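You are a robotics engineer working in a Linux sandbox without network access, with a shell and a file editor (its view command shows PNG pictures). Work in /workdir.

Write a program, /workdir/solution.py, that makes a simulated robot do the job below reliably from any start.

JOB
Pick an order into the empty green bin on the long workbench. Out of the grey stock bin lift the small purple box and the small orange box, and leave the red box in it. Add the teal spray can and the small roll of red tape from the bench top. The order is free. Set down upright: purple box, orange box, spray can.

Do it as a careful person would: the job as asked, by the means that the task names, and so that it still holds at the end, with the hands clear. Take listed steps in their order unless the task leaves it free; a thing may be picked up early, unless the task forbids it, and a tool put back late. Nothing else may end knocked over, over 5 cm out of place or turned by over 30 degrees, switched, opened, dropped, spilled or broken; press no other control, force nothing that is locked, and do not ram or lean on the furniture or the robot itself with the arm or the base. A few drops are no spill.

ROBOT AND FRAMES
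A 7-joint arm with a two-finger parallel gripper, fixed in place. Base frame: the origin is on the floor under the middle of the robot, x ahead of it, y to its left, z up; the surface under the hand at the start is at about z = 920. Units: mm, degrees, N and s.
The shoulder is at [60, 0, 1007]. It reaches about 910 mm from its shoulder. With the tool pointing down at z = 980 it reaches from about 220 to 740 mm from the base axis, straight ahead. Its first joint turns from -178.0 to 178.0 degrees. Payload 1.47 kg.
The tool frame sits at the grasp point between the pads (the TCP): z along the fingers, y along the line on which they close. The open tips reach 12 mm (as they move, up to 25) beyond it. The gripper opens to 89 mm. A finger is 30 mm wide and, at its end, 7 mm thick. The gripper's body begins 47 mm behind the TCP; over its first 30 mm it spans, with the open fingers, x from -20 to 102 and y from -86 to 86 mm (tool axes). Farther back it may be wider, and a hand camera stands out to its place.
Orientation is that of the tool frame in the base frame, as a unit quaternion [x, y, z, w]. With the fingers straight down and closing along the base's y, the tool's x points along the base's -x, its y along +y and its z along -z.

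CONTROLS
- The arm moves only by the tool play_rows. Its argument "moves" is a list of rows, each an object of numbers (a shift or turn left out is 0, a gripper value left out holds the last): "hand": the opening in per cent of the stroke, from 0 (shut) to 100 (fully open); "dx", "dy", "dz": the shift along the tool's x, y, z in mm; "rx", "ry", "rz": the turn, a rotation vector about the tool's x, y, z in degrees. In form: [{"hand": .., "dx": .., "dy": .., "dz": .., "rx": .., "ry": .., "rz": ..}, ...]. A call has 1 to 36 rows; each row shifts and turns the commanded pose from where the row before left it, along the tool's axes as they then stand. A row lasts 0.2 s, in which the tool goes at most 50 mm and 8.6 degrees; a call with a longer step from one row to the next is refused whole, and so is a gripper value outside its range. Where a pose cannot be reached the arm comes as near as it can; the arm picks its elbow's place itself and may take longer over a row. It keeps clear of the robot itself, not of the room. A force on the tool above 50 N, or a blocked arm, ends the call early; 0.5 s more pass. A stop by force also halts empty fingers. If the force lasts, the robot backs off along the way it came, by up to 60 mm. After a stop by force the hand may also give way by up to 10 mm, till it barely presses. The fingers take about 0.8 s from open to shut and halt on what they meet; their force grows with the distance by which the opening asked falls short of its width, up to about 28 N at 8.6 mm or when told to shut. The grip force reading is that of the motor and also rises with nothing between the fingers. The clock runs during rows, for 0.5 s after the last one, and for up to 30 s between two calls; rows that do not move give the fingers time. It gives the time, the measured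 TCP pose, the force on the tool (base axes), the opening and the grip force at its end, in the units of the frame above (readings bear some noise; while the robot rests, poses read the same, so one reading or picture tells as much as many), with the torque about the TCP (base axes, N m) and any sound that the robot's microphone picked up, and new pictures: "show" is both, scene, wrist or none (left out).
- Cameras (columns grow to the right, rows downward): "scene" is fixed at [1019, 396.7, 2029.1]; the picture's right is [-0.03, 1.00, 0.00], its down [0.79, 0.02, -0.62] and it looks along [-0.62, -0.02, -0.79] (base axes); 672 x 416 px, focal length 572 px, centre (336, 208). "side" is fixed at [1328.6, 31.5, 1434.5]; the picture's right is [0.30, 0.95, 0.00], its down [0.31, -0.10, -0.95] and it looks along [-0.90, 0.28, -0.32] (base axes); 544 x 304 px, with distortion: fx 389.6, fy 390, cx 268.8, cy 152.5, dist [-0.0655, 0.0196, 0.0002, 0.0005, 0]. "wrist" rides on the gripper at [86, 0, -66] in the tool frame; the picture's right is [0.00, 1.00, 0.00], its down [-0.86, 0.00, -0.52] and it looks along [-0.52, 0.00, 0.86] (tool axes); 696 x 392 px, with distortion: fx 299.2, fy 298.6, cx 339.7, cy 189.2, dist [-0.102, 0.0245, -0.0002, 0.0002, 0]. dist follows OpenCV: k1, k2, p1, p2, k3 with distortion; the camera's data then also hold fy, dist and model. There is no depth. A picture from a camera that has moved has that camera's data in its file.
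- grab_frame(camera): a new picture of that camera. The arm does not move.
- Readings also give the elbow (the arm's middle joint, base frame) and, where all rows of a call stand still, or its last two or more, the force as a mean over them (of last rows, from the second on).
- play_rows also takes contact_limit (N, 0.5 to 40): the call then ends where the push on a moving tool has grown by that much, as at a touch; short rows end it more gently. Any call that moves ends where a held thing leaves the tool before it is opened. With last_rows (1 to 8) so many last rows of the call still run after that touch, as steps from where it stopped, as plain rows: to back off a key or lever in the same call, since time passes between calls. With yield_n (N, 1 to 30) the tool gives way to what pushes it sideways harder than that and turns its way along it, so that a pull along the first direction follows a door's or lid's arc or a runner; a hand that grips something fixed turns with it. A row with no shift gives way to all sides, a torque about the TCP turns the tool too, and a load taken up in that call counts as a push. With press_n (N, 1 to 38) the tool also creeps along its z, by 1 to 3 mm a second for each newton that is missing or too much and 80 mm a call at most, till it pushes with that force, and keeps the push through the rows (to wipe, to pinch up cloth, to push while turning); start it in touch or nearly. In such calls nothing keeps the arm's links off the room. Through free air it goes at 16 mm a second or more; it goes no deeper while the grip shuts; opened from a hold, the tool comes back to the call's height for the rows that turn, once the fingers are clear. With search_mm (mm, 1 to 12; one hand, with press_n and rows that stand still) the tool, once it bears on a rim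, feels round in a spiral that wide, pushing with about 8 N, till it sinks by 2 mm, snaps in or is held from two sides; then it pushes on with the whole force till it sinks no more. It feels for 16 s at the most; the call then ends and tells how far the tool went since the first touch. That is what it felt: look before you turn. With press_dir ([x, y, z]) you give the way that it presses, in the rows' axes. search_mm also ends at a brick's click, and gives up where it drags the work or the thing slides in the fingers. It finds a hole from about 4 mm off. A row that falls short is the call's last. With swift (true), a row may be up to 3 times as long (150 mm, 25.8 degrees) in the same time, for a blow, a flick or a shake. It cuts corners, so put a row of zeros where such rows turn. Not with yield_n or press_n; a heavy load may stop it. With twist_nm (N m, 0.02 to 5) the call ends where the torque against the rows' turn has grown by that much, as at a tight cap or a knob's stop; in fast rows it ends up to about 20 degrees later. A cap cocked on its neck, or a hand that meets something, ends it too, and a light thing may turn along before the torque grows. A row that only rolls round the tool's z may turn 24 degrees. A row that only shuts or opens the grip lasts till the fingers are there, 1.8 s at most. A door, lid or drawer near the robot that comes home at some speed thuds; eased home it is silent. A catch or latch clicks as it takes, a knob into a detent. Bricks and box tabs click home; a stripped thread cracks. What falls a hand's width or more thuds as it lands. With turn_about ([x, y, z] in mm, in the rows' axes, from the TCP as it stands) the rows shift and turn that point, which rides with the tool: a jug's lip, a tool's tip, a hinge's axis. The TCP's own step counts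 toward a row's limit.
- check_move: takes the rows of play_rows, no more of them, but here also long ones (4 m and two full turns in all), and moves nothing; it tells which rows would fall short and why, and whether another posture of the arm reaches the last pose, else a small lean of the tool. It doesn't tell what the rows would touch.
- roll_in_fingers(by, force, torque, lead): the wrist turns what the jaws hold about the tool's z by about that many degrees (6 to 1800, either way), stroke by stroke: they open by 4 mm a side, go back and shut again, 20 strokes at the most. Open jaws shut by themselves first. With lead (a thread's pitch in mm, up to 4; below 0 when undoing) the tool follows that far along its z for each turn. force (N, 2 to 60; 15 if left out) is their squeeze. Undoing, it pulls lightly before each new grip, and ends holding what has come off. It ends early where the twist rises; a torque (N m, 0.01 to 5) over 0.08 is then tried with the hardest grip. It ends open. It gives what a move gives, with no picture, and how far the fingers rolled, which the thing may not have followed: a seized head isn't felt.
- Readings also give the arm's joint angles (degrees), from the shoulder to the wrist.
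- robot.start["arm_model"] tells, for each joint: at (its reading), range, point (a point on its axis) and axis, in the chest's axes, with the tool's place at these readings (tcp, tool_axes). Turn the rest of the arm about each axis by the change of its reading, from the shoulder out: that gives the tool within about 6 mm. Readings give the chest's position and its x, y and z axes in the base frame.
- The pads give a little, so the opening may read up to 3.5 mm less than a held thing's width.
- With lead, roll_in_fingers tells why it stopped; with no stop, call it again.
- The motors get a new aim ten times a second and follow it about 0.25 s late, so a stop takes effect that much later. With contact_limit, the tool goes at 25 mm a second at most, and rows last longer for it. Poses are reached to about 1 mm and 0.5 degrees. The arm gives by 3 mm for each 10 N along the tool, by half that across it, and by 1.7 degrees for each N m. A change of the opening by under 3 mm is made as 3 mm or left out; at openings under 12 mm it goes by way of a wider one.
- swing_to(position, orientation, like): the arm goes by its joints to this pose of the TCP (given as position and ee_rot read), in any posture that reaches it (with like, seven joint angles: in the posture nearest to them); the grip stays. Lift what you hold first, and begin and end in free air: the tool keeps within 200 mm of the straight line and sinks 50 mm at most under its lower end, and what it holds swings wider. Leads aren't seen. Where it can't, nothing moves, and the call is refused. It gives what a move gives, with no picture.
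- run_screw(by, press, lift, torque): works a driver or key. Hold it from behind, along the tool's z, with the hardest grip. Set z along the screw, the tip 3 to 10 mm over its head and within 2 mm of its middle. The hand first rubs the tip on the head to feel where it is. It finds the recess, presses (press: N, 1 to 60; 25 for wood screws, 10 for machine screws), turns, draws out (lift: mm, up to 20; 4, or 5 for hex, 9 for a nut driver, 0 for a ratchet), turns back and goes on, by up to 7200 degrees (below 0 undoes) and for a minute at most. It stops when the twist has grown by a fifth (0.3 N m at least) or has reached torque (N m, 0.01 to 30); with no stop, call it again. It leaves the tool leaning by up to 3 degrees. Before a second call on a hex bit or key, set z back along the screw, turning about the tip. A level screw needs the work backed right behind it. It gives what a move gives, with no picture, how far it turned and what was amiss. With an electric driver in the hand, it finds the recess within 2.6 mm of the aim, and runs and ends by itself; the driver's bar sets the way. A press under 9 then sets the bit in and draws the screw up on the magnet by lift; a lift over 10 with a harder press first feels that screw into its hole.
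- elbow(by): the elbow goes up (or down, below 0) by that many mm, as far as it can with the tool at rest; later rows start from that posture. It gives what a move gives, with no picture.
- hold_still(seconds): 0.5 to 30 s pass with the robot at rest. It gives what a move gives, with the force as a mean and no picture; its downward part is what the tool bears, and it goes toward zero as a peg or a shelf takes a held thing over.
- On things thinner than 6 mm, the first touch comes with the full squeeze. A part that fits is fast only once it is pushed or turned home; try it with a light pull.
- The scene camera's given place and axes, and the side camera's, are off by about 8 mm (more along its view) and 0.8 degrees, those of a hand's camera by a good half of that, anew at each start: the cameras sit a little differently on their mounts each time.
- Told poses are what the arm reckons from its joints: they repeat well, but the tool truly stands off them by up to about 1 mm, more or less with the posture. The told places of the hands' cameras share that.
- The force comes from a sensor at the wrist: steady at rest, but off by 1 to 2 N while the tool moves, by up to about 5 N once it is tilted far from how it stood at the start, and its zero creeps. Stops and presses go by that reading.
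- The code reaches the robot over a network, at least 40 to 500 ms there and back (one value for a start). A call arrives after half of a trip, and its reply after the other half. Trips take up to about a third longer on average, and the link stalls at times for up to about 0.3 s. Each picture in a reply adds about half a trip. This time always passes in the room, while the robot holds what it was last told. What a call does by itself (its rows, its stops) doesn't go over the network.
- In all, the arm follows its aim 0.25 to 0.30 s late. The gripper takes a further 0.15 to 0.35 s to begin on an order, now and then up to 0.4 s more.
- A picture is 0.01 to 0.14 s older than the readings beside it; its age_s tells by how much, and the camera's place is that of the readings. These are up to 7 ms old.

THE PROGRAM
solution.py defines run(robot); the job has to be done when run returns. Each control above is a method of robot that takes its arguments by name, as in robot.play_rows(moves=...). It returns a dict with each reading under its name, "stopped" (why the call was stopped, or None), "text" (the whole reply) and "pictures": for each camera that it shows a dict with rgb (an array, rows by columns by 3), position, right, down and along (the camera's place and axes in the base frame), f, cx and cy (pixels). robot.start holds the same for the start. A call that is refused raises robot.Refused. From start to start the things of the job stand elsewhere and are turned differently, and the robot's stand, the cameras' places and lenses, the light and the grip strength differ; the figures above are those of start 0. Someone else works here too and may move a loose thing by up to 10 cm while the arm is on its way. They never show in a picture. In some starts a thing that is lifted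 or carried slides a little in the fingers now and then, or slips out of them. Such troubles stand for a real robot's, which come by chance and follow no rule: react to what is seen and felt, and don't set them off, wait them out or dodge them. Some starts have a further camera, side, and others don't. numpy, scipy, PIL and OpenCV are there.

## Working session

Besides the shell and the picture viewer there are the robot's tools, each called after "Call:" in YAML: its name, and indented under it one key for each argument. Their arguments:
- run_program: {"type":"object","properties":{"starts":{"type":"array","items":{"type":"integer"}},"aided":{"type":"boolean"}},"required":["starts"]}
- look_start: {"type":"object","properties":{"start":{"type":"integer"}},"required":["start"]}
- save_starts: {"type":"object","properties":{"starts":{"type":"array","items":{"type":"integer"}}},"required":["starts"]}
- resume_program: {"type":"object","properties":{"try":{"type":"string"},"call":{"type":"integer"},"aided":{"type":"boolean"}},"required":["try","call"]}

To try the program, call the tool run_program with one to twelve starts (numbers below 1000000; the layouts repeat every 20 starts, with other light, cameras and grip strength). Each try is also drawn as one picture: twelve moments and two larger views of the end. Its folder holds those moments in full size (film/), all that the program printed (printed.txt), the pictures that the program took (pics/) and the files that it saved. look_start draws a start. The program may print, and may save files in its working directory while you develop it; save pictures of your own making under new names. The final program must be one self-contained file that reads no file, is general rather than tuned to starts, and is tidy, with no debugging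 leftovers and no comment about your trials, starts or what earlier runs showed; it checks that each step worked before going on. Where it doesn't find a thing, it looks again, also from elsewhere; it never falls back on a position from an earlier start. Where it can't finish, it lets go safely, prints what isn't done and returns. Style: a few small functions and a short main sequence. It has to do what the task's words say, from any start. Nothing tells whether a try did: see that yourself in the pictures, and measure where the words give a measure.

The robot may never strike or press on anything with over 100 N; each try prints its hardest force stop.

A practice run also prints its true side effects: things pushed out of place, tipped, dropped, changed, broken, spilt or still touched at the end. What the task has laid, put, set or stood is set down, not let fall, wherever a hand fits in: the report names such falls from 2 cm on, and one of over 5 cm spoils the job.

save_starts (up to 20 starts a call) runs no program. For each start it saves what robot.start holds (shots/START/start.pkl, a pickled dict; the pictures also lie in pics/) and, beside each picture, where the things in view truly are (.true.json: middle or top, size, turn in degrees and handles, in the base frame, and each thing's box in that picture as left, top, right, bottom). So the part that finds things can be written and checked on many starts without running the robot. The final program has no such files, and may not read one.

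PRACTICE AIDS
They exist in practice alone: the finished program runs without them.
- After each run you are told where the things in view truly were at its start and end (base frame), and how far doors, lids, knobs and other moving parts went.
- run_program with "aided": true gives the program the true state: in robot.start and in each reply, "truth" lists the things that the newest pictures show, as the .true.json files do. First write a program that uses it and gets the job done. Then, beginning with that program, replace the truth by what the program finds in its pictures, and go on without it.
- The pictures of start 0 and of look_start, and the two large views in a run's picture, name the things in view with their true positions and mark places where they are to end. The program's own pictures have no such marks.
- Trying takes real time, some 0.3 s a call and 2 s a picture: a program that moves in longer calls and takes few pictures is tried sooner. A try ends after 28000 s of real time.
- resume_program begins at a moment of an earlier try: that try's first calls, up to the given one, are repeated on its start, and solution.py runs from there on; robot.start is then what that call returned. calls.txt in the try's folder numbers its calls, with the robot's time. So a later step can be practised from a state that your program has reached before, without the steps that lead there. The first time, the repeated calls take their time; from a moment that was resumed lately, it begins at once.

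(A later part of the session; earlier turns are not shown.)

```bash
cd /workdir; cp solution.py sol_043.py; sed -n 1,420p solution.py
```

```text
"""Picks an order (two boxes, a spray can, a roll of tape) into the green bin.

Things are found by fitting their outlines to colour masks, other clutter by stereo
from the wrist camera. A tool pose is (x, y, z, heading, tilt): heading is the direction
of the hand's camera side, and tilt swings the fingers from straight down toward it.
Units are mm and degrees.
"""
import heapq
import itertools
from contextlib import suppress
from copy import copy
from dataclasses import dataclass, replace
from functools import cache

import cv2
import numpy as np
from scipy import ndimage, optimize
from scipy.spatial import cKDTree
from scipy.spatial.transform import Rotation

BENCH, FLOOR, RIM = 920.0, 923.0, 1040.0  # heights of the bench top, a bin's floor and its rim
WALL = 6.0                                # thickness of a bin's wall
SHOULDER = np.array([60.0, 0.0, 1007.0])
FOLD, REACH = 230.0, 644.0                # least and greatest distance from the shoulder to the wrist
OPENING = 89.0
CAMERA, CAMERA_LEAN = [86, 0, -66], 31    # the hand's camera in the tool frame
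EYE = 1390.0                              # height from which the bench is looked over
HOVER = 160.0                             # height over its place from which a load is lowered
SWEEP = np.arange(0, 151, 24)             # heights at which a way down or up is checked
TILTS = np.arange(-60, 81, 5)
LEANS = [[0, 30, 0], [0, 60, 0], [30, 0, 0], [60, 0, 0]]  # turns from which a leaning thing is sought
PRESS_WIDTH = 12.0                        # opening with which the fingertips press on a thing
CELL, CORNER, CELLS = 8, np.array([-600, -904, BENCH]), np.array([220, 250, 64])  # the grid that maps clutter
MAST, MAST_HEAD = [-88, 168], [-75, 190, 1535]
UP = np.array([0.0, 0.0, 1.0])
ORDER = ("tape", "purple box", "orange box", "spray can")
SLOTS = {"tape": (27, 0), "box": (35, 70), "can": (-48, 0)}  # best places, across and along the green bin
RANDOM = np.random.default_rng(0)


# length, width, height and corner radius
SIZES = {"bin": (206, 306, 120, 15), "box": (90, 60, 85, 0), "can": (66, 66, 200, 33), "tape": (60, 60, 19, 30)}
# Shape, colour, the heights and insets of the rings that it is drawn from, and from the bottom up
# which bands between them have that colour (X: all round, w: wide sides, e: ends, .: nowhere).
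KINDS = {"green bin": ("bin", "green", (-60, 60), (4, 0), "XXX"),
         "grey bin": ("bin", "grey", (-60, 60), (4, 0), "XXX"),
         "red box": ("box", "red", (-42.5, -10, 32.5, 42.5), 0, "X.wXX"),
         "purple box": ("box", "purple", (-42.5, -5, 32.5, 42.5), 0, "Xw.eX"),
         "orange box": ("box", "orange", (-42.5, -10, 32.5, 42.5), 0, "X.wXX"),
         "spray can": ("can", "teal", (-100, -88, -35, 54, 99), (0, 1.5, 1.5, 2.5, 4.5), "..X.XX"),
         "tape": ("tape", "red", (-9.5, -9.5, 9.5, 9.5), (11, 0, 0, 11), ".XXX.")}
# middle hue, half of the hue range and least saturation
COLOURS = {"green": (117, 31, 0.35), "teal": (173, 21, 0.33), "purple": (263, 30, 0.25),
           "orange": (20, 8, 0.56), "red": (-2, 14, 0.5)}


# ---------------------------------------------------------------- geometry

def wrap(angle):
    return (np.asarray(angle) + 180) % 360 - 180


def unit(v):
    return v / np.maximum(np.linalg.norm(v, axis=-1, keepdims=True), 1e-9)


def level(angle):
    """The level unit vector in this direction."""
    a = np.radians(angle)
    return np.stack([np.cos(a), np.sin(a), 0 * a], -1)


def direction(v):
    return np.degrees(np.arctan2(v[..., 1], v[..., 0]))


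def bearing(point):
    return direction(point[..., :3] - SHOULDER)


def radius(point):
    return np.linalg.norm(point[..., :2] - SHOULDER[:2], axis=-1)


def turn(vector):
    return Rotation.from_rotvec(vector, degrees=True).as_matrix()


def outside(a, b):
    """The distance from a corner, given the distances from its two sides."""
    return np.hypot(np.maximum(a, 0), np.maximum(b, 0)) + np.minimum(np.maximum(a, b), 0)


def grid(*values):
    return np.stack(np.meshgrid(*values, indexing="ij"), -1).reshape(-1, len(values)).astype(float)


def axes(pose):
    """The tool's x, y and z as columns."""
    ahead, tilt = level(pose[..., 3]), np.radians(pose[..., 4:5])
    x = ahead * np.cos(tilt) + UP * np.sin(tilt)
    z = ahead * np.sin(tilt) - UP * np.cos(tilt)
    return np.stack([x, np.cross(z, x), z], -1)


def rests(name):
    """The ways a thing can rest: upright, on its end, on its side and upside down."""
    return turn([[0, 0, 0], [0, 90, 0], [90, 0, 0], [180, 0, 0]])[:{"bin": 1, "box": 4}.get(KINDS[name][0], 2)]


@cache
def rings(name):
    """A thing's surface about its middle, as rings of points from the bottom up."""
    shape, _, heights, insets, _ = KINDS[name]
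    length, width, _, corner = SIZES[shape]
    count = {"box": 4, "bin": 12}.get(shape, 24)
    outward = level((np.arange(count) + 0.5) * 360 / count)
    ring = np.sign(outward) * [length / 2 - corner, width / 2 - corner, 0] + corner * outward
    stack = np.array([ring + UP * z - outward * inset for z, inset in np.broadcast(heights, insets)])
    return np.r_[stack[:1] * UP, stack, stack[-1:] * UP]


@cache
def borders(name):
    """Points where a thing's colour may end in a picture.

    Each has its place, its piece of the border, its face's normal, and the normal of the
    face beyond the border if that has the colour too.
    """
    here, beside = rings(name), np.roll(rings(name), -1, axis=1)
    corners = np.stack([here[:-1], beside[:-1], beside[1:], here[1:]], 2)
    normals = unit(np.cross(corners[:, :, 2] - corners[:, :, 0], corners[:, :, 3] - corners[:, :, 1]))
    paint = np.array(list(KINDS[name][4]))[:, None]
    normals *= ((paint == "X") | (paint == np.where(abs(normals[..., 1]) > 0.9, "w", "e")))[..., None]
    samples = []
    for (band, side), (k, (up, on)) in itertools.product(np.argwhere(normals.any(-1)),
                                                         enumerate(((-1, 0), (0, 1), (1, 0), (0, -1)))):
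        start, end = corners[band, side, [k, (k + 1) % 4]]
        count = int(np.ceil(np.linalg.norm(end - start) / (22 if "bin" in name else 12)))
        beyond = normals[(band + up) % len(normals), (side + on) % normals.shape[1]]
        if beyond @ normals[band, side] < 0.9999:
            samples += [(start + (end - start) * (i + 0.5) / count, (end - start) / count, normals[band, side], beyond)
                        for i in range(count)]
    return np.array(samples).transpose(1, 0, 2)


@dataclass
class Thing:
    name: str
    centre: np.ndarray
    axes: np.ndarray
    score: float = 0.0

    @property
    def shape(self):
        return KINDS[self.name][0]

    @property
    def half(self):
        return np.array(SIZES[self.shape][:3]) / 2

    @property
    def height(self):
        return 2 * abs(self.axes[2]) @ self.half

    @property
    def lengthwise(self):
        """The longest of its level axes, from its middle to its end."""
        k = np.argmax(self.half * (abs(self.axes[2]) < 0.5))
        return self.axes[:, k] * self.half[k]

    def local(self, points):
        return (points - self.centre) @ self.axes

    def in_hand(self, pose):
        """The thing in the frame of the tool at this pose."""
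        return replace(self, centre=(self.centre - pose[:3]) @ axes(pose), axes=axes(pose).T @ self.axes)

    def carried(self, pose):
        """The thing, given in the tool frame, with the tool at this pose."""
        return replace(self, centre=pose[:3] + axes(pose) @ self.centre, axes=axes(pose) @ self.axes)

    def squared(self, k):
        """The thing, turned so that the nearest of its axes lies along axis k of the frame."""
        own = self.axes[:, np.argmax(abs(self.axes[k]))]
        return replace(self, axes=Rotation.align_vectors(np.eye(3)[k] * own[k], own)[0].as_matrix() @ self.axes)

    def balls(self):
        """Small balls that line it from within."""
        points = self.centre + grid(*(np.linspace(-h, h, int(h / 7) + 2) for h in self.half)) @ self.axes.T
        depth = -self.distance(points)
        return np.c_[points, depth][(depth > -0.1) & (depth < 10)]

    def holds(self, points):
        """Whether the points lie within it, or just over or under it."""
        return (abs(self.local(points)) < self.half + 20 * UP).all(-1)

    def distance(self, points):
        """How far the points are from it, or from its walls if it is a bin."""
        corner = SIZES[self.shape][3]
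        x, y, z = np.moveaxis(abs(self.local(points)) - self.half + [corner, corner, 0], -1, 0)
        side = outside(x, y) - corner
        return outside(abs(side + WALL / 2) - WALL / 2 if self.shape == "bin" else side, z)


# ---------------------------------------------------------------- seeing

class View:
    """A picture with its camera: mount is the shift and turn from its told place, cast its colour for white."""

    def __init__(self, picture, mount=np.zeros(6), cast=np.ones(3), bins=()):
        self.picture, self.rgb, self.cast, self.bins, self.masks = picture, picture["rgb"], cast, bins, {}
        told = np.array([picture["right"], picture["down"], picture["along"]]).T
        self.position = picture["position"] + told @ mount[:3]
        self.axes = Rotation.from_matrix(told).as_matrix() @ turn(mount[3:])
        self.lens = np.array([[picture["f"], 0, picture["cx"]],
                              [0, picture.get("fy", picture["f"]), picture["cy"]], [0, 0, 1]])
        self.distortion = np.array(picture.get("dist", np.zeros(5)), float)

    def pixels(self, points):
        local = (points - self.position) @ self.axes
        flat = local[..., :2] / np.maximum(local[..., 2:], 1)
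        r2 = np.minimum((flat ** 2).sum(-1, keepdims=True), 9)
        bent = flat * (1 + self.distortion[0] * r2 + self.distortion[1] * r2 ** 2)
        return bent * self.lens.diagonal()[:2] + self.lens[:2, 2] - 0.5

    def rays(self, pixels):
        flat = cv2.undistortPoints(np.reshape(pixels, (-1, 1, 2)) + 0.5, self.lens, self.distortion)[:, 0]
        return unit(np.c_[flat, np.ones(len(flat))] @ self.axes.T)

    def on_plane(self, pixels, height):
        rays = self.rays(pixels)
        return self.position + rays * (height - self.position[2]) / np.minimum(rays[:, 2:], -0.01)

    def hides(self, points, name):
        """Whether the wall of a bin stands before these points of a thing."""
        sight = self.position - points
        exits = points + sight * np.clip((RIM - points[..., 2:]) / np.maximum(sight[..., 2:], 1), 0, 1)
        return np.any([box.holds(points) != box.holds(exits) for box in self.bins if box.name != name], 0)

    def mask(self, colour):
        """How far each pixel has this colour, from 0 to 1."""
        if colour not in self.masks:
            self.masks[colour] = colour_mask(self.rgb / self.cast, colour)
        return self.masks[colour]

    def sample(self, colour, points):
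        """The colour's mask where these points show; NaN outside the picture."""
        return ndimage.map_coordinates(self.mask(colour), self.pixels(points).T[::-1], order=1, cval=np.nan)


def colour_cast(pictures):
    """The colour in which a camera shows white: that of its palest pixels that are not burnt out."""
    pixels = np.vstack([cv2.GaussianBlur(picture["rgb"], (0, 0), 1.5).reshape(-1, 3) for picture in pictures])
    pixels = pixels[pixels.max(1) < 245]
    white = np.median(pixels[pixels.min(1) >= np.percentile(pixels.min(1), 90)], 0)
    return white / white[1]


def colour_mask(rgb, colour):
    image = cv2.GaussianBlur(rgb.astype(np.float32) / 255, (0, 0), 0.8)
    hue, saturation, value = cv2.split(cv2.cvtColor(image, cv2.COLOR_RGB2HSV))
    if colour == "white":
        return image.min(2)
    if colour == "grey":
        warmth = (image[..., 0] - image[..., 2]) / (value + 0.03)
        return np.clip((0.26 - warmth) / 0.16, 0, 1) * np.clip((0.4 - saturation) / 0.1, 0, 1)
    middle, spread, least = COLOURS[colour]
    gate = np.clip((spread - abs(wrap(hue - middle))) / 4 + 0.5, 0, 1) * np.clip((saturation - least) / 0.1 + 0.5, 0, 1)
    chroma = gate * saturation * value
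    return gate * chroma / np.maximum(cv2.dilate(chroma, np.ones((5, 5))), 0.04)


def outline_score(views, name, centres, turns, band):
    """For each pose of a thing, the share of its borders with its colour inside and not outside."""
    points, piece, face, beyond = borders(name)
    colour, found, expected = KINDS[name][1], 0, 0
    for view in views:
        eyes = np.einsum("nij,ni->nj", turns, view.position - centres)
        grazing = 0.2 * np.linalg.norm(eyes, axis=1, keepdims=True)
        facing = [eyes @ normals.T - (points * normals).sum(1) > grazing for normals in (face, beyond)]
        pose, k = np.nonzero(facing[0] & ~facing[1])
        sight = points[k] - eyes[pose]
        distance = np.linalg.norm(sight, axis=1, keepdims=True)
        outward = np.cross(sight / distance, piece[k])
        place = centres[pose] + np.einsum("nij,nj->ni", turns[pose], points[k])
        step = np.einsum("nij,nj->ni", turns[pose], unit(outward)) * np.maximum(band, 2 * distance / view.lens[0, 0])
        contrast = view.sample(colour, place - step) - view.sample(colour, place + step)
        shown, weight = ~(np.isnan(contrast) | view.hides(place, name)), np.linalg.norm(outward, axis=1)
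        found += np.bincount(pose, weight * np.where(shown, contrast, 0), len(centres))
        expected += np.bincount(pose, weight * np.where(shown, 1, 0.3), len(centres)) + 20
    return found / expected


def fit(views, guess, spread, frame=np.eye(3), others=None):
    """The best pose near the guess, or near the others; spread gives shifts and turns along frame's axes."""
    centres, turns = others or (guess.centre[None], guess.axes[None])
    spread = np.array(spread, float)
    while spread.max() > 0.2:
        parents, steps = RANDOM.integers(len(centres), size=120), RANDOM.normal(size=(120, 6)) * spread
        centres = np.r_[centres, centres[parents] + steps[:, :3] @ frame.T]
        turns = np.r_[turns, turn(steps[:, 3:] @ frame.T) @ turns[parents]]
        scores = outline_score(views, guess.name, centres, turns, np.clip(spread[:3].max() * 0.7, 1, guess.half[1] / 4))
        best = np.argsort(-scores)[:8]
        centres, turns, spread = centres[best], turns[best], spread * 0.7
    return Thing(guess.name, centres[0], turns[0], scores.max())


def blobs(view, name):
    """The pixels of each of the largest patches of a thing's colour."""
    _, labels, stats, _ = cv2.connectedComponentsWithStats((view.mask(KINDS[name][1]) > 0.5).astype(np.uint8))
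    return [np.argwhere(labels.T == k) for k in np.argsort(-stats[1:, 4])[:5] + 1 if stats[k, 4] > 40]


def cover(view, thing, blob):
    """The share of a blob that lies within the thing's coloured faces."""
    points, _, normals, _ = borders(thing.name)
    shown = points[((thing.local(view.position) - points) * normals).sum(1) > 0]
    canvas = np.zeros(view.rgb.shape[:2], np.uint8)
    if len(shown):
        corners = view.pixels(thing.centre + shown @ thing.axes.T).round().astype(np.int32)
        cv2.fillConvexPoly(canvas, cv2.convexHull(corners), 1)
    return canvas.T[tuple(blob.T)].mean()


def likelihood(view, points):
    """How well these points do for a thing that has a white label and cannot reach through the wall of a bin."""
    astride = any(0.1 < box.holds(points).mean() < 0.9 for box in view.bins)
    return np.nan_to_num(view.sample("white", points)).mean() - astride


def match(view, name, pixel, rest):
    """The best pose in which a thing, resting like this, covers this pixel."""
    guess = Thing(name, np.zeros(3), rest)
    turns = turn(UP * RANDOM.uniform(0, 360, (1200, 1))) @ rest
    inside = np.einsum("nij,nj->ni", turns, RANDOM.uniform(-1, 1, (1200, 3)) * np.minimum(guess.half, 85))
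    centres = view.on_plane(pixel, BENCH + abs(rest[2]) @ guess.half + inside[:, 2:]) - inside
    best = fit([view], guess, [12, 12, 0, 0, 0, 8], others=(centres, turns))
    if best.score < 0.3 or abs(rest[2, 2]) > 0.9:
        return best
    pivot, flip = view.on_plane(pixel, BENCH + best.height)[0], turn(180 * UP)
    twin = fit([view], Thing(name, pivot + flip @ (best.centre - pivot), flip @ best.axes), [8, 8, 0, 0, 0, 2])
    return max(best, twin, key=lambda thing: thing.score + likelihood(view, thing.balls()[:, :3]))


def find(views, name, ways):
    """The best match for a thing anywhere in the first view, in any of these ways to rest; upright if in doubt."""
    view, found = views[0], []
    patches = [view.lens[None, :2, 2].astype(int)] if name == "grey bin" else blobs(view, name)
    for blob, rest, _ in itertools.product(patches, ways, range(3 if "bin" in name else 1)):
        thing = match(view, name, blob.mean(0), rest)
        if thing.score > 0.15:
            thing = fit(views, thing, [4, 4, 0, 0, 0, 2])
            found.append((thing.score + 0.05 * thing.axes[2, 2] + 0.4 * min(cover(view, thing, blob), 0.8), thing))
    return max(found, key=lambda pair: pair[0], default=(0, None))[1]


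def loosened(views, thing):
    """The thing fitted anew, free to lean and to lie higher or lower."""
    ray = unit(thing.centre - views[0].position)
    return fit(views, thing, [20, 4, 4, 6, 6, 6], Rotation.align_vectors(ray, [1, 0, 0])[0].as_matrix())


def recognise(views, name, may_lean):
    """The thing if the views clearly show it: resting flat or, if that fits much better, leaning."""
    thing = find(views, name, rests(name))
    if may_lean and thing and thing.score < 0.7:
        guesses = [thing] + [find(views, name, [lean]) for lean in turn(LEANS)]
        free = max((loosened(views, guess) for guess in guesses if guess), key=lambda guess: guess.score)
        if free.score > max(thing.score + 0.12, 0.55):
            return free
    return thing if thing and thing.score > 0.45 else None


def track(view, thing):
    """The thing as this view shows it, near where it was or moved by a little; None if it is not clear."""
    seen = fit([view], thing, [4, 4, 0, 0, 0, 2])
    if seen.score < 0.4:
        moved = find([view], thing.name, [thing.axes])
        if moved and moved.score > 0.5 and np.linalg.norm(moved.centre - thing.centre) < 130:
            return moved
    return seen if seen.score > 0.3 else None


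def slide(view, thing, pose):
    """How far a thing has slid down between the pads of the tool at this pose; it may have swung as well."""
    across, along, swing, drop = grid([-2, 0, 2], [-1, 1], np.arange(-12, 13, 3), np.arange(0, 41, 2)).T
    closing = axes(pose)[:, 1]
    turns, shifts = turn(np.outer(swing, closing)), np.c_[across, along, -drop] @ [np.cross(closing, UP), closing, UP]
    centres = pose[:3] + turns @ (thing.centre - pose[:3]) + shifts
    scores = outline_score([view], thing.name, centres, turns @ thing.axes, 2) - drop / 400 - abs(swing) / 100
    return drop[scores.argmax()] if scores.max() > 0.3 else 0


def calibrate(pictures):
    """The wrist camera's mount that makes the rays to matched features meet."""
    sift, views = cv2.SIFT_create(1500, contrastThreshold=0.015), [View(p) for p in pictures]
    features = [sift.detectAndCompute(cv2.cvtColor(v.rgb, cv2.COLOR_RGB2GRAY), None) for v in views]
    pairs = []
    for i, j in itertools.combinations(range(len(views)), 2):
        if min(len(features[i][0]), len(features[j][0])) < 2:
            continue
        good = [a for a, b in cv2.BFMatcher().knnMatch(features[i][1], features[j][1], k=2)
                if a.distance < 0.75 * b.distance
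                and np.hypot(*np.subtract(features[i][0][a.queryIdx].pt, features[j][0][a.trainIdx].pt)) > 5]
        if good:
            pairs.append((i, j, np.array([features[i][0][m.queryIdx].pt for m in good]),
                          np.array([features[j][0][m.trainIdx].pt for m in good])))

    def misses(mount):
        """By how much each pair of rays misses each other, and the bench top."""
        moved, result = [View(p, mount) for p in pictures], [np.zeros((0, 2))]
        for i, j, here, there in pairs:
            a, b, apart = moved[i].rays(here), moved[j].rays(there), moved[j].position - moved[i].position
            across = np.cross(a, b)
            along = (np.cross(apart, b) * across).sum(1) / np.maximum((across ** 2).sum(1), 1e-6)
            result.append(np.c_[unit(across) @ apart, (moved[i].position[2] + along * a[:, 2] - BENCH) / 2])
        return np.vstack(result)

    mount, doubt = np.zeros(6), np.array([3, 3, 5, 0.4, 0.4, 0.4])
```

```bash
cd /workdir; sed -n 420,800p solution.py
```

```text
    mount, doubt = np.zeros(6), np.array([3, 3, 5, 0.4, 0.4, 0.4])
    for limit in (20, 8, 4, 2.5):
        near = np.cumprod(abs(misses(mount)) < limit, axis=1) > 0
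        mount = optimize.least_squares(lambda m: np.r_[misses(m)[near] / 2, m / doubt], mount,
                                       loss="soft_l1", f_scale=limit / 8).x
    return mount


def smooth_costs(costs):
    """Semi-global matching: sums the cheapest paths along rows and columns."""
    total = np.zeros_like(costs)
    for axis, step in itertools.product((0, 1), (1, -1)):
        lines, sums = costs.swapaxes(0, axis)[::step], total.swapaxes(0, axis)[::step]
        path = np.zeros_like(lines[0])
        for line, line_sum in zip(lines, sums):
            near = cv2.erode(path, np.ones((1, 3)))
            path = line + np.minimum(np.minimum(path, near + 2), 25)
            path -= path.min(1, keepdims=True)
            line_sum += path
    return total


def stereo_points(views):
    """Surface points seen in the first of five views; the others lie opposite in pairs around it."""
    def texture(view):
        image = cv2.GaussianBlur(cv2.undistort(view.rgb, view.lens, view.distortion).astype(np.float32), (0, 0), 0.8)
        image = 40 * np.log(image + 25)
        grey = image.mean(2)
        return np.dstack([cv2.Sobel(grey, -1, 1, 0) / 2, cv2.Sobel(grey, -1, 0, 1) / 2, 0.4 * image[..., ::2]])

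    middle, textures = views[0], [texture(v) for v in views]
    size, to_rays = middle.rgb.shape[1::-1], middle.axes @ np.linalg.inv(middle.lens)
    nearness = np.linspace(1 / 1100, 1 / 150, 96)
    costs = np.empty((*size[::-1], len(nearness)), np.float32)
    for k, inverse in enumerate(nearness):
        errors = []
        for view, image in zip(views[1:], textures[1:]):
            warp = view.lens @ view.axes.T @ (to_rays + np.outer(middle.position - view.position, [0, 0, inverse]))
            image = cv2.warpPerspective(image, warp, size, flags=cv2.INTER_LINEAR | cv2.WARP_INVERSE_MAP)
            errors.append(cv2.blur(np.minimum(cv2.transform(abs(image - textures[0]), np.ones((1, 4))), 16), (3, 3)))
        costs[..., k] = np.minimum(*errors[:2]) + np.minimum(*errors[2:])
    levels = cv2.medianBlur(smooth_costs(costs).argmin(2).astype(np.uint8), 5).astype(np.int16) + 1
    cv2.filterSpeckles(levels, 0, 250, 1)
    steady = ndimage.maximum_filter(levels, 5) - ndimage.minimum_filter(levels, 5) <= 2
    costs, off = cv2.blur(costs, (7, 7)), abs(np.arange(len(nearness), dtype=np.int16) + 1 - levels[..., None])
    clear = costs.min(2, where=off > 2, initial=99) > 1.35 * costs.min(2, where=off == 0, initial=99)
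    rows, columns = np.nonzero((levels > 1) & (levels < len(nearness)) & steady & clear)
    inverse = cv2.blur(nearness[np.maximum(levels - 1, 0)], (5, 5))[rows, columns, None]
    points = middle.position + np.c_[columns, rows, np.ones(len(rows))] @ to_rays.T / inverse
    cells, counts = np.unique(np.round(points / 8) * 8, axis=0, return_counts=True)
    return cells[(counts >= 3) & (radius(cells) > 230)]



# ---------------------------------------------------------------- the hand and the arm

@cache
def hand_balls(width):
    """Balls (x, y, z and radius in the tool frame) that fill the hand at this opening."""
    pad, tip = width / 2, np.interp(width, [30, 61, 76, 89], [24.5, 20.5, 17, 12])
    knuckle = [0, np.interp(width, [0, 30, 61, 89], [45, 58, 71, 80]),
               np.interp(width, [0, 30, 61, 89], [-42, -47, -57, -70]), 8]
    side = np.vstack([grid([-11.5, 0, 11.5], [pad + 3.5], tip - np.arange(3.5, 42, 11), [3.5]),
                      grid([0], [pad + 8], tip - np.arange(14, 42, 8), [5]), grid([-7, 7], [pad + 10], [tip - 45], [8]),
                      np.linspace([0, pad + 14, tip - 50, 8], knuckle, 4), np.linspace(knuckle, [0, 45, -85, 8], 3),
                      grid([-10, 5, 20], [10, 41], [-59], [12]), grid([-12, 14], [10, 32], [-85, -112, -140], [21]),
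                      grid([-48], [8], [-86, -116], [10]), grid([86, 97], [4], [-71, -87], [11])])
    return np.vstack([side, side * [1, -1, 1, 1], grid([0], [0], [-165, -190, -215, -247], [42]),
                      np.linspace([40, 0, -118, 8], [78, 0, -94, 8], 3)])


def wrist(poses):
    """Where the forearm ends."""
    fingers, out = axes(poses)[..., 2], level(bearing(poses)) + 0.36 * UP
    return poses[..., :3] - 247 * fingers - 76 * unit(out - fingers * (out * fingers).sum(-1, keepdims=True))


def stretch(poses):
    return np.linalg.norm(wrist(poses) - SHOULDER, axis=-1)


def forearm(poses):
    """Points from the wrist to the elbow."""
    end, distance = wrist(poses), stretch(poses)[..., None]
    along = (end - SHOULDER) / distance
    cosine = np.clip((298 ** 2 + distance ** 2 - 351 ** 2) / (2 * 298 * distance), -1, 1)
    elbow = SHOULDER + 298 * (cosine * along + np.sqrt(1 - cosine ** 2) * unit(UP - along * along[..., 2:]))
    return np.linspace(end, elbow, 6, axis=-2)


def fouls_arm(poses, load):
    """Whether a load, given in the tool frame, comes near the robot's own forearm."""
    return load.distance((forearm(poses) - poses[:, None, :3]) @ axes(poses)).min(1) < 95


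def within_reach(poses):
    """The poses, drawn in toward the robot as far as they have to be."""
    poses = np.array(poses, float)
    for _ in range(8):
        poses[..., :3] -= level(bearing(poses)) * np.maximum(stretch(poses) - REACH, 0)[..., None]
    return poses


def apart(a, b):
    """How far two poses differ, in mm or in degrees."""
    return max(np.linalg.norm(a[:3] - b[:3]), *abs(wrap(a[3:] - b[3:])))


def raised(poses, by):
    return within_reach(poses + np.multiply.outer(by, [0, 0, 1, 0, 0]))


def climb(pose, start, end, step=20):
    """Poses from one height over a pose to another."""
    return raised(pose, np.linspace(start, end, int(abs(end - start) / step) + 2)[1:])


def between(start, goal):
    """Poses from start to goal, going round the robot and easing in and out."""
    ends = np.array([start, goal])
    polar = np.c_[bearing(ends), radius(ends), ends[:, 2], wrap(ends[:, 3] - bearing(ends)), ends[:, 4]]
    swing, out, up, roll, tilt = change = polar[1] - polar[0]
    length = np.linalg.norm([np.radians(swing) * radius(ends).max(), out, up])
    count = int(max(length / 35, np.hypot(abs(swing) + abs(roll), tilt) / 7)) + 1
    around, out, up, roll, tilt = (polar[0] + np.outer(np.r_[np.arange(count) + 0.5, count] / count, change)).T
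    return within_reach(np.c_[SHOULDER[:2] + level(around)[:, :2] * out[:, None], up, around + roll, tilt])


def viewpoint(spot, twist=0, farthest=540):
    """A pose high over the bench from which the hand's camera looks at this spot."""
    heading, back = bearing(spot) + twist, radius(spot) - np.clip(radius(spot), 340, farthest)
    eye = np.r_[spot[:2] - back * level(heading)[:2], EYE]
    pose = np.r_[eye, heading, CAMERA_LEAN + np.degrees(np.arctan2(back, EYE - spot[2]))]
    return within_reach(pose - np.r_[axes(pose) @ CAMERA, 0, 0])


# ---------------------------------------------------------------- planning

def ranked(poses, costs, risk):
    """Yields costs and poses, the cheapest first and each orientation once; risks are added as needed."""
    roll, queue, given = abs(wrap(poses[:, 3] - bearing(poses))), [], set()
    slack = np.minimum(REACH - stretch(poses), (stretch(poses) - FOLD) / 2)
    sideways = abs(np.sin(np.radians(roll)) * np.sin(np.radians(poses[:, 4])))
    costs = costs + roll / 60 + 8 * sideways ** 2 + np.maximum(25 - slack, 0) / 10 + np.maximum(-30 - poses[:, 4], 0)
    waiting = [k for k in np.argsort(-costs) if roll[k] < 165 and slack[k] > 0 and sideways[k] < 0.6]
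    while waiting or queue:
        if queue and not (waiting and costs[waiting[-1]] < queue[0][0]):
            cost, k = heapq.heappop(queue)
            if tuple(poses[k, 3:]) not in given:
                given.add(tuple(poses[k, 3:]))
                yield cost, poses[k]
        else:
            batch, waiting[-40:] = waiting[-40:], []
            for cost, k in zip(costs[batch] + risk(poses[batch]), batch):
                if cost < np.inf:
                    heapq.heappush(queue, (cost, k))


def grip_width(load):
    """How wide a thing, given in the tool frame, is between the pads."""
    return 2 * load.half[np.argmax(abs(load.axes[1]))]


def open_width(load):
    return min(grip_width(load) + 14, OPENING)


def turns_needed(shape, up):
    """How many quarter turns in the hand set a thing upright; up is given in its own axes."""
    if shape == "tape" or up[2] > 0.98:
        return 0
    return 2 if up[2] < -0.7 or shape == "box" and abs(up[1]) > 0.7 else 1


def holds(thing):
    """Yields, for each pair of sides by which a thing can be gripped, tool poses and their costs."""
    flat = thing.squared(2)
    up, deepest = thing.axes @ flat.axes[2], min(flat.height - 23, 35)
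    lying_round = thing.shape != "box" and abs(thing.axes[2, 2]) < 0.7
    depths = np.arange(deepest, 22 if lying_round else min(deepest - 7, -2), -3)
    sides = thing.axes.T[(abs(thing.axes[2]) < 0.35) & (2 * thing.half < OPENING)]
    options = [(direction(side) + np.array([90, -90]), np.linspace(-0.8, 0.8, 9) * thing.half.max()) for side in sides]
    if thing.shape != "box" and abs(thing.axes[2, 2]) > 0.99:
        options = [(bearing(thing.centre) + np.arange(0, 360, 6), [0, -6, -12])]
    for headings, shifts in options:
        shift, depth, heading, tilt = grid(shifts, depths, headings, TILTS).T
        points = thing.centre + np.outer(flat.height / 2 - depth, up)
        points += np.cross(level(heading + 90), up) * shift[:, None]
        yield np.c_[points, heading, tilt], (deepest - depth) / 2 + abs(tilt) / 7 + abs(shift) / 2


def clutter_field(points):
    """Distances to the clutter on the grid. It is taken as solid under these points and across small holes."""
    tops, cells = np.zeros(CELLS[:2], np.uint8), np.clip(np.round((points - CORNER) / CELL), 0, CELLS - 2).astype(int)
    np.maximum.at(tops, tuple(cells[:, :2].T), cells[:, 2].astype(np.uint8))
    tops = cv2.morphologyEx(tops, cv2.MORPH_CLOSE, cv2.getStructuringElement(cv2.MORPH_ELLIPSE, (7, 7)))
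    tops = cv2.medianBlur(tops, 3)
    free = np.arange(CELLS[2]) > np.where(tops, tops, -1.0)[..., None]
    free[0, 0] = False
    return CELL * ndimage.distance_transform_edt(free)


class Bench:
    """What is known of the bench: the things of the job, points on its top, and points on all other clutter."""

    def __init__(self):
        self.things, self.top, self.clutter = {}, np.zeros((0, 2)), np.zeros((0, 3))
        self.field, self.parked = clutter_field(self.clutter), set()

    def update(self, things, points=np.zeros((0, 3))):
        self.things.update({thing.name: self.settled(thing) for thing in things})
        self.top = np.r_[self.top, points[abs(points[:, 2] - BENCH) < 12, :2]]
        points = np.r_[self.clutter, points[points[:, 2] > BENCH + 35]]
        for thing in self.things.values():
            points = points[(thing.distance(points) > 20) & ~thing.holds(points)]
        if not np.array_equal(points, self.clutter):
            self.clutter, self.field = points, clutter_field(points)

    def bins(self):
        return [thing for thing in self.things.values() if thing.shape == "bin"]

    def in_bin(self, points):
        return np.any([box.holds(points) for box in self.bins()], 0)

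    def settled(self, thing):
        """The thing resting flat on the bench top or in a bin, if it nearly does."""
        if thing.shape in ("can", "tape"):
            tilt = np.degrees(np.arccos(-thing.axes[2, 2].clip(-1, 1)))
            thing = replace(thing, axes=axes(np.r_[0, 0, 0, direction(thing.axes[:, 2]), tilt]))
        flat = thing.squared(2)
        rise = (FLOOR if self.in_bin(thing.centre) else BENCH) + flat.height / 2 - thing.centre[2]
        nearly = thing.shape != "bin" and abs(thing.axes[2]).max() > 0.985 and abs(rise) < 12
        return replace(flat, centre=thing.centre + rise * UP) if nearly else thing

    def contents(self):
        """The things of the order that are in the green bin."""
        return [thing for thing in self.things.values()
                if thing.name in ORDER and self.things["green bin"].holds(thing.centre)]

    def room(self, points, skip=None, radii=0):
        """How far balls are from everything but the thing to skip. Clutter points scatter, so they give a little."""
        cells = np.moveaxis((points - CORNER) / CELL, -1, 0)
        clutter = ndimage.map_coordinates(self.field, cells, order=1, mode="nearest") - radii
        known = [thing.distance(points) - radii for thing in self.things.values() if thing.name != skip]
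        return np.min([clutter + 0.5 * np.clip(3 - clutter, 0, 99), *known], 0)

    def lining(self, thing, margin=0):
        """A thing's balls, grown by a margin but drawn back from whatever it now touches."""
        balls = thing.balls()
        return np.c_[balls[:, :3], np.minimum(balls[:, 3] + margin, self.room(balls[:, :3], thing.name) - 10)]

    def gaps(self, poses, balls, skip=None):
        """The least room at each pose round the forearm and the balls, which ride with the tool."""
        points = np.hstack([poses[:, None, :3] + balls[..., :3] @ axes(poses).swapaxes(1, 2), forearm(poses)])
        radii = np.c_[np.broadcast_to(balls[..., 3], (len(poses), balls.shape[-2])), np.full((len(poses), 6), 52)]
        mast = np.minimum(np.linalg.norm(points[..., :2] - MAST, axis=-1) - 30,
                          np.linalg.norm(points - MAST_HEAD, axis=-1) - 110)
        return np.min([self.room(points, skip, radii), 4 * (points[..., 2] - radii - BENCH),
                       np.interp(mast - radii, [-100, 60], [0, 50])], axis=(0, 2))

    def risk(self, poses, *sweeps):
        """The cost of passing close by things. A sweep is balls, their heights over the poses and a thing to skip."""
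        gaps = np.full(len(poses), 12.0)
        for balls, heights, skip in sweeps:
            for height in heights:
                left = gaps > 0
                mine = balls[left] if balls.ndim > 2 else balls
                gaps[left] = np.minimum(gaps[left], self.gaps(raised(poses[left], height), mine, skip))
        return np.where(gaps > 0, (12 - gaps) ** 2 / 15 + 12 / np.maximum(gaps, 0.1) - 1, np.inf)

    def routes(self, start, goal, hover, load):
        """Yields ways to a height over the goal, the best first, as three legs: up, across and down."""
        balls = np.vstack([hand_balls(grip_width(load)), load.balls()]) if load else hand_balls(OPENING)
        lowest, ways = min(start[2], goal[2] + hover), []
        for height in np.arange(lowest - 50 * (lowest > 1200), max(lowest, 1400) + 1, 25):
            across = between(raised(start, height - start[2]), raised(goal, height - goal[2]))
            gap = self.gaps(across, balls, load and load.name).min()
            detour = abs(height - start[2]) + abs(height - goal[2] - hover)
            if gap > 0 and not (load and fouls_arm(across, load).any()):
                ways.append((detour / 40 - height / 1000 + max(45 - gap, 0) ** 2 / 15, height, across))
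        for _, height, across in sorted(ways)[:4]:
            yield climb(start, 0, height - start[2]), across, climb(goal, height - goal[2], hover)

    def grasps(self, thing):
        """Yields ways to take hold of a thing, with their costs."""
        lining = self.lining(thing, 10)

        def risk(poses):
            load, balls = thing.in_hand(poses[0]), np.tile(lining, (len(poses), 1, 1))
            balls[..., :3] = (balls[..., :3] - poses[:, None, :3]) @ axes(poses)
            shut = np.vstack([hand_balls(grip_width(load)) * [1, inward, 1, 1] for inward in (1, 0.8)])
            return self.risk(poses, (hand_balls(open_width(load)), SWEEP, None),
                             (shut, [0], thing.name), (balls, SWEEP[1:], thing.name))

        return heapq.merge(*(ranked(poses, costs, risk) for poses, costs in holds(thing)), key=lambda pair: pair[0])

    def open_spots(self, thing, worst):
        """Yields shifts along the surface that take a thing to where a grasp costs less than worst."""
        lining = self.lining(thing)
        ways = level(direction(thing.lengthwise) + np.arange(0, 360, 180 if thing.shape == "can" else 10))
        shifts = np.multiply.outer(np.arange(10, 331, 10), ways)
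        clear = self.room(lining[:, :3] + shifts[:, :, None], thing.name, lining[:, 3]).min(2) > 2
        shifts = shifts[np.cumprod(clear, axis=0) > 0]
        ends = (thing.centre + shifts) * [1, 1, 0] + BENCH * UP
        plain = [pose for poses, costs in holds(thing) for pose in poses[costs < costs.min() + 0.1]]
        gaps = [self.gaps(pose + np.c_[shifts, 0 * shifts[:, :2]], hand_balls(OPENING), thing.name) for pose in plain]
        costs = self.crowding(ends, thing.name) + np.linalg.norm(shifts, axis=1) / 100 - np.minimum(np.max(gaps, 0), 15)
        safe = self.is_bare(ends, 40) | self.in_bin(ends)
        for shift in shifts[safe][np.argsort(costs[safe])[:24:3]]:
            moved = replace(thing, centre=thing.centre + shift)
            trial = copy(self)
            trial.things = {**self.things, thing.name: moved}
            if next(trial.grasps(moved), [np.inf])[0] < worst:
                yield shift

    def presses(self, thing, shift):
        """Yields poses at which the fingertips press on top of a thing and can take it along by this shift."""
        along, heading, tilt = grid(np.linspace(-0.85, 0.85, 9), np.arange(0, 360, 10), np.arange(10, 61, 5)).T
        points = thing.centre + np.outer(along, thing.lengthwise) + UP * thing.height / 2
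        poses, balls = np.c_[points, heading, tilt], hand_balls(PRESS_WIDTH)
        poses[:, :3] -= axes(poses) @ [-15, 0, 24.5]

        def risk(starts):
            return np.max([self.risk(starts + np.r_[shift * k / 8, 0, 0], (balls, [0] if k % 8 else SWEEP, thing.name))
                           for k in range(9)], 0)

        return ranked(poses, tilt / 10 + abs(along) * (4 if thing.shape == "can" else 20), risk)

    def drags(self, thing, worst):
        """Yields pairs of such a pose and such a shift."""
        for shift in self.open_spots(thing, worst):
            yield from ((pose, shift) for _, pose in itertools.islice(self.presses(thing, shift), 3))

    def is_bare(self, spots, size):
        """Whether bare bench top was seen near the spots, and at least this far all round them."""
        ways = level(np.arange(0, 360, 2))[:, :2].T
        within = (spots[:, :2] @ ways + size < np.percentile(self.top @ ways, 98.5, axis=0)).all(1)
        return within & (cKDTree(self.top).query(spots[:, :2], 10)[0][:, -1] < 60)

    def crowding(self, spots, skip):
        """The cost of spots on the bench top as places at which to take hold of a thing."""
        hemmed_in = 10 - np.minimum(self.room(spots + 70 * UP, skip), 150) / 15
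        return hemmed_in + abs(radius(spots) - 450) / 50 + 4 * ~self.is_bare(spots, 120)

    def bin_spots(self, load):
        """Spots on the green bin's floor, their costs, and the headings from which to choose."""
        box, flat = self.things["green bin"], grid(np.arange(-60, 61, 4), np.arange(-112, 113, 7))
        side = sum(box.local(thing.centre)[0] for thing in self.contents() if thing.name != load.name)
        across = flat[:, 0] * np.sign(side) if side else abs(flat[:, 0])
        costs = np.linalg.norm(np.c_[across, abs(flat[:, 1])] - SLOTS[load.shape], axis=1) / 8
        spots = box.centre * [1, 1, 0] + flat @ box.axes[:, :2].T + UP * FLOOR
        return spots, costs, direction(box.axes[:, 0]) + np.arange(0, 360, 90 if load.shape == "box" else 15)

    def bare_spots(self, load):
        """The same for free spots on the bench top, where a thing can be put down to be taken anew."""
        spots = grid(np.arange(-580, 731, 30), np.arange(-670, 671, 30), [BENCH])
        spots = spots[self.is_bare(spots, 70) & (abs(radius(spots) - 490) < 190)]
        return spots, self.crowding(spots, load.name), np.arange(0, 360, 15)

    def places(self, load, start, worst=np.inf, bin_allowed=True):
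        """Yields tool poses at which to set a load down, with their costs: in the bin, or on the way there."""
        sweeps = ((hand_balls(open_width(load)), SWEEP, load.name), (hand_balls(grip_width(load)), [0], load.name),
                  (load.balls(), SWEEP + 4, load.name))
        options, lever = [], np.linalg.norm((axes(start) @ load.centre)[:2])
        for own_up, parked in itertools.product(np.r_[np.eye(3), -np.eye(3)], (False, True)):
            up, turns = load.axes @ own_up, turns_needed(load.shape, own_up)
            tilt = np.degrees(np.arctan2(up[0], -up[2]))
            price = 25 * (turns + parked)
            if abs(tilt - start[4]) > 45:  # a turn is safest over the bench top, with the load held at its middle
                price += 30 * (not parked) + 1.5 * lever
            elif parked and load.name in self.parked:
                price += 25
            if abs(up[1]) < 0.5 and -65 < tilt < 95 and (parked or bin_allowed and not turns) and price < worst:
                spots, costs, headings = self.bare_spots(load) if parked else self.bin_spots(load)
                free = np.flatnonzero(self.room(spots + 12 * UP, load.name) > 30)
                k, heading = grid(free, headings).T
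                poses = np.c_[spots[k.astype(int)] + UP * (abs(own_up) @ load.half), heading, np.full(len(k), tilt)]
                poses[:, :3] -= axes(poses) @ load.centre
                roll = abs(wrap(heading - bearing(poses)) - wrap(start[3] - bearing(start)))
                way = np.linalg.norm(poses[:, :2] - start[:2], axis=1) / 200 + roll * (1 + (tilt / 11) ** 2) / 200
                if turns == 1:  # it is easiest to stand up with its top away from the robot
```

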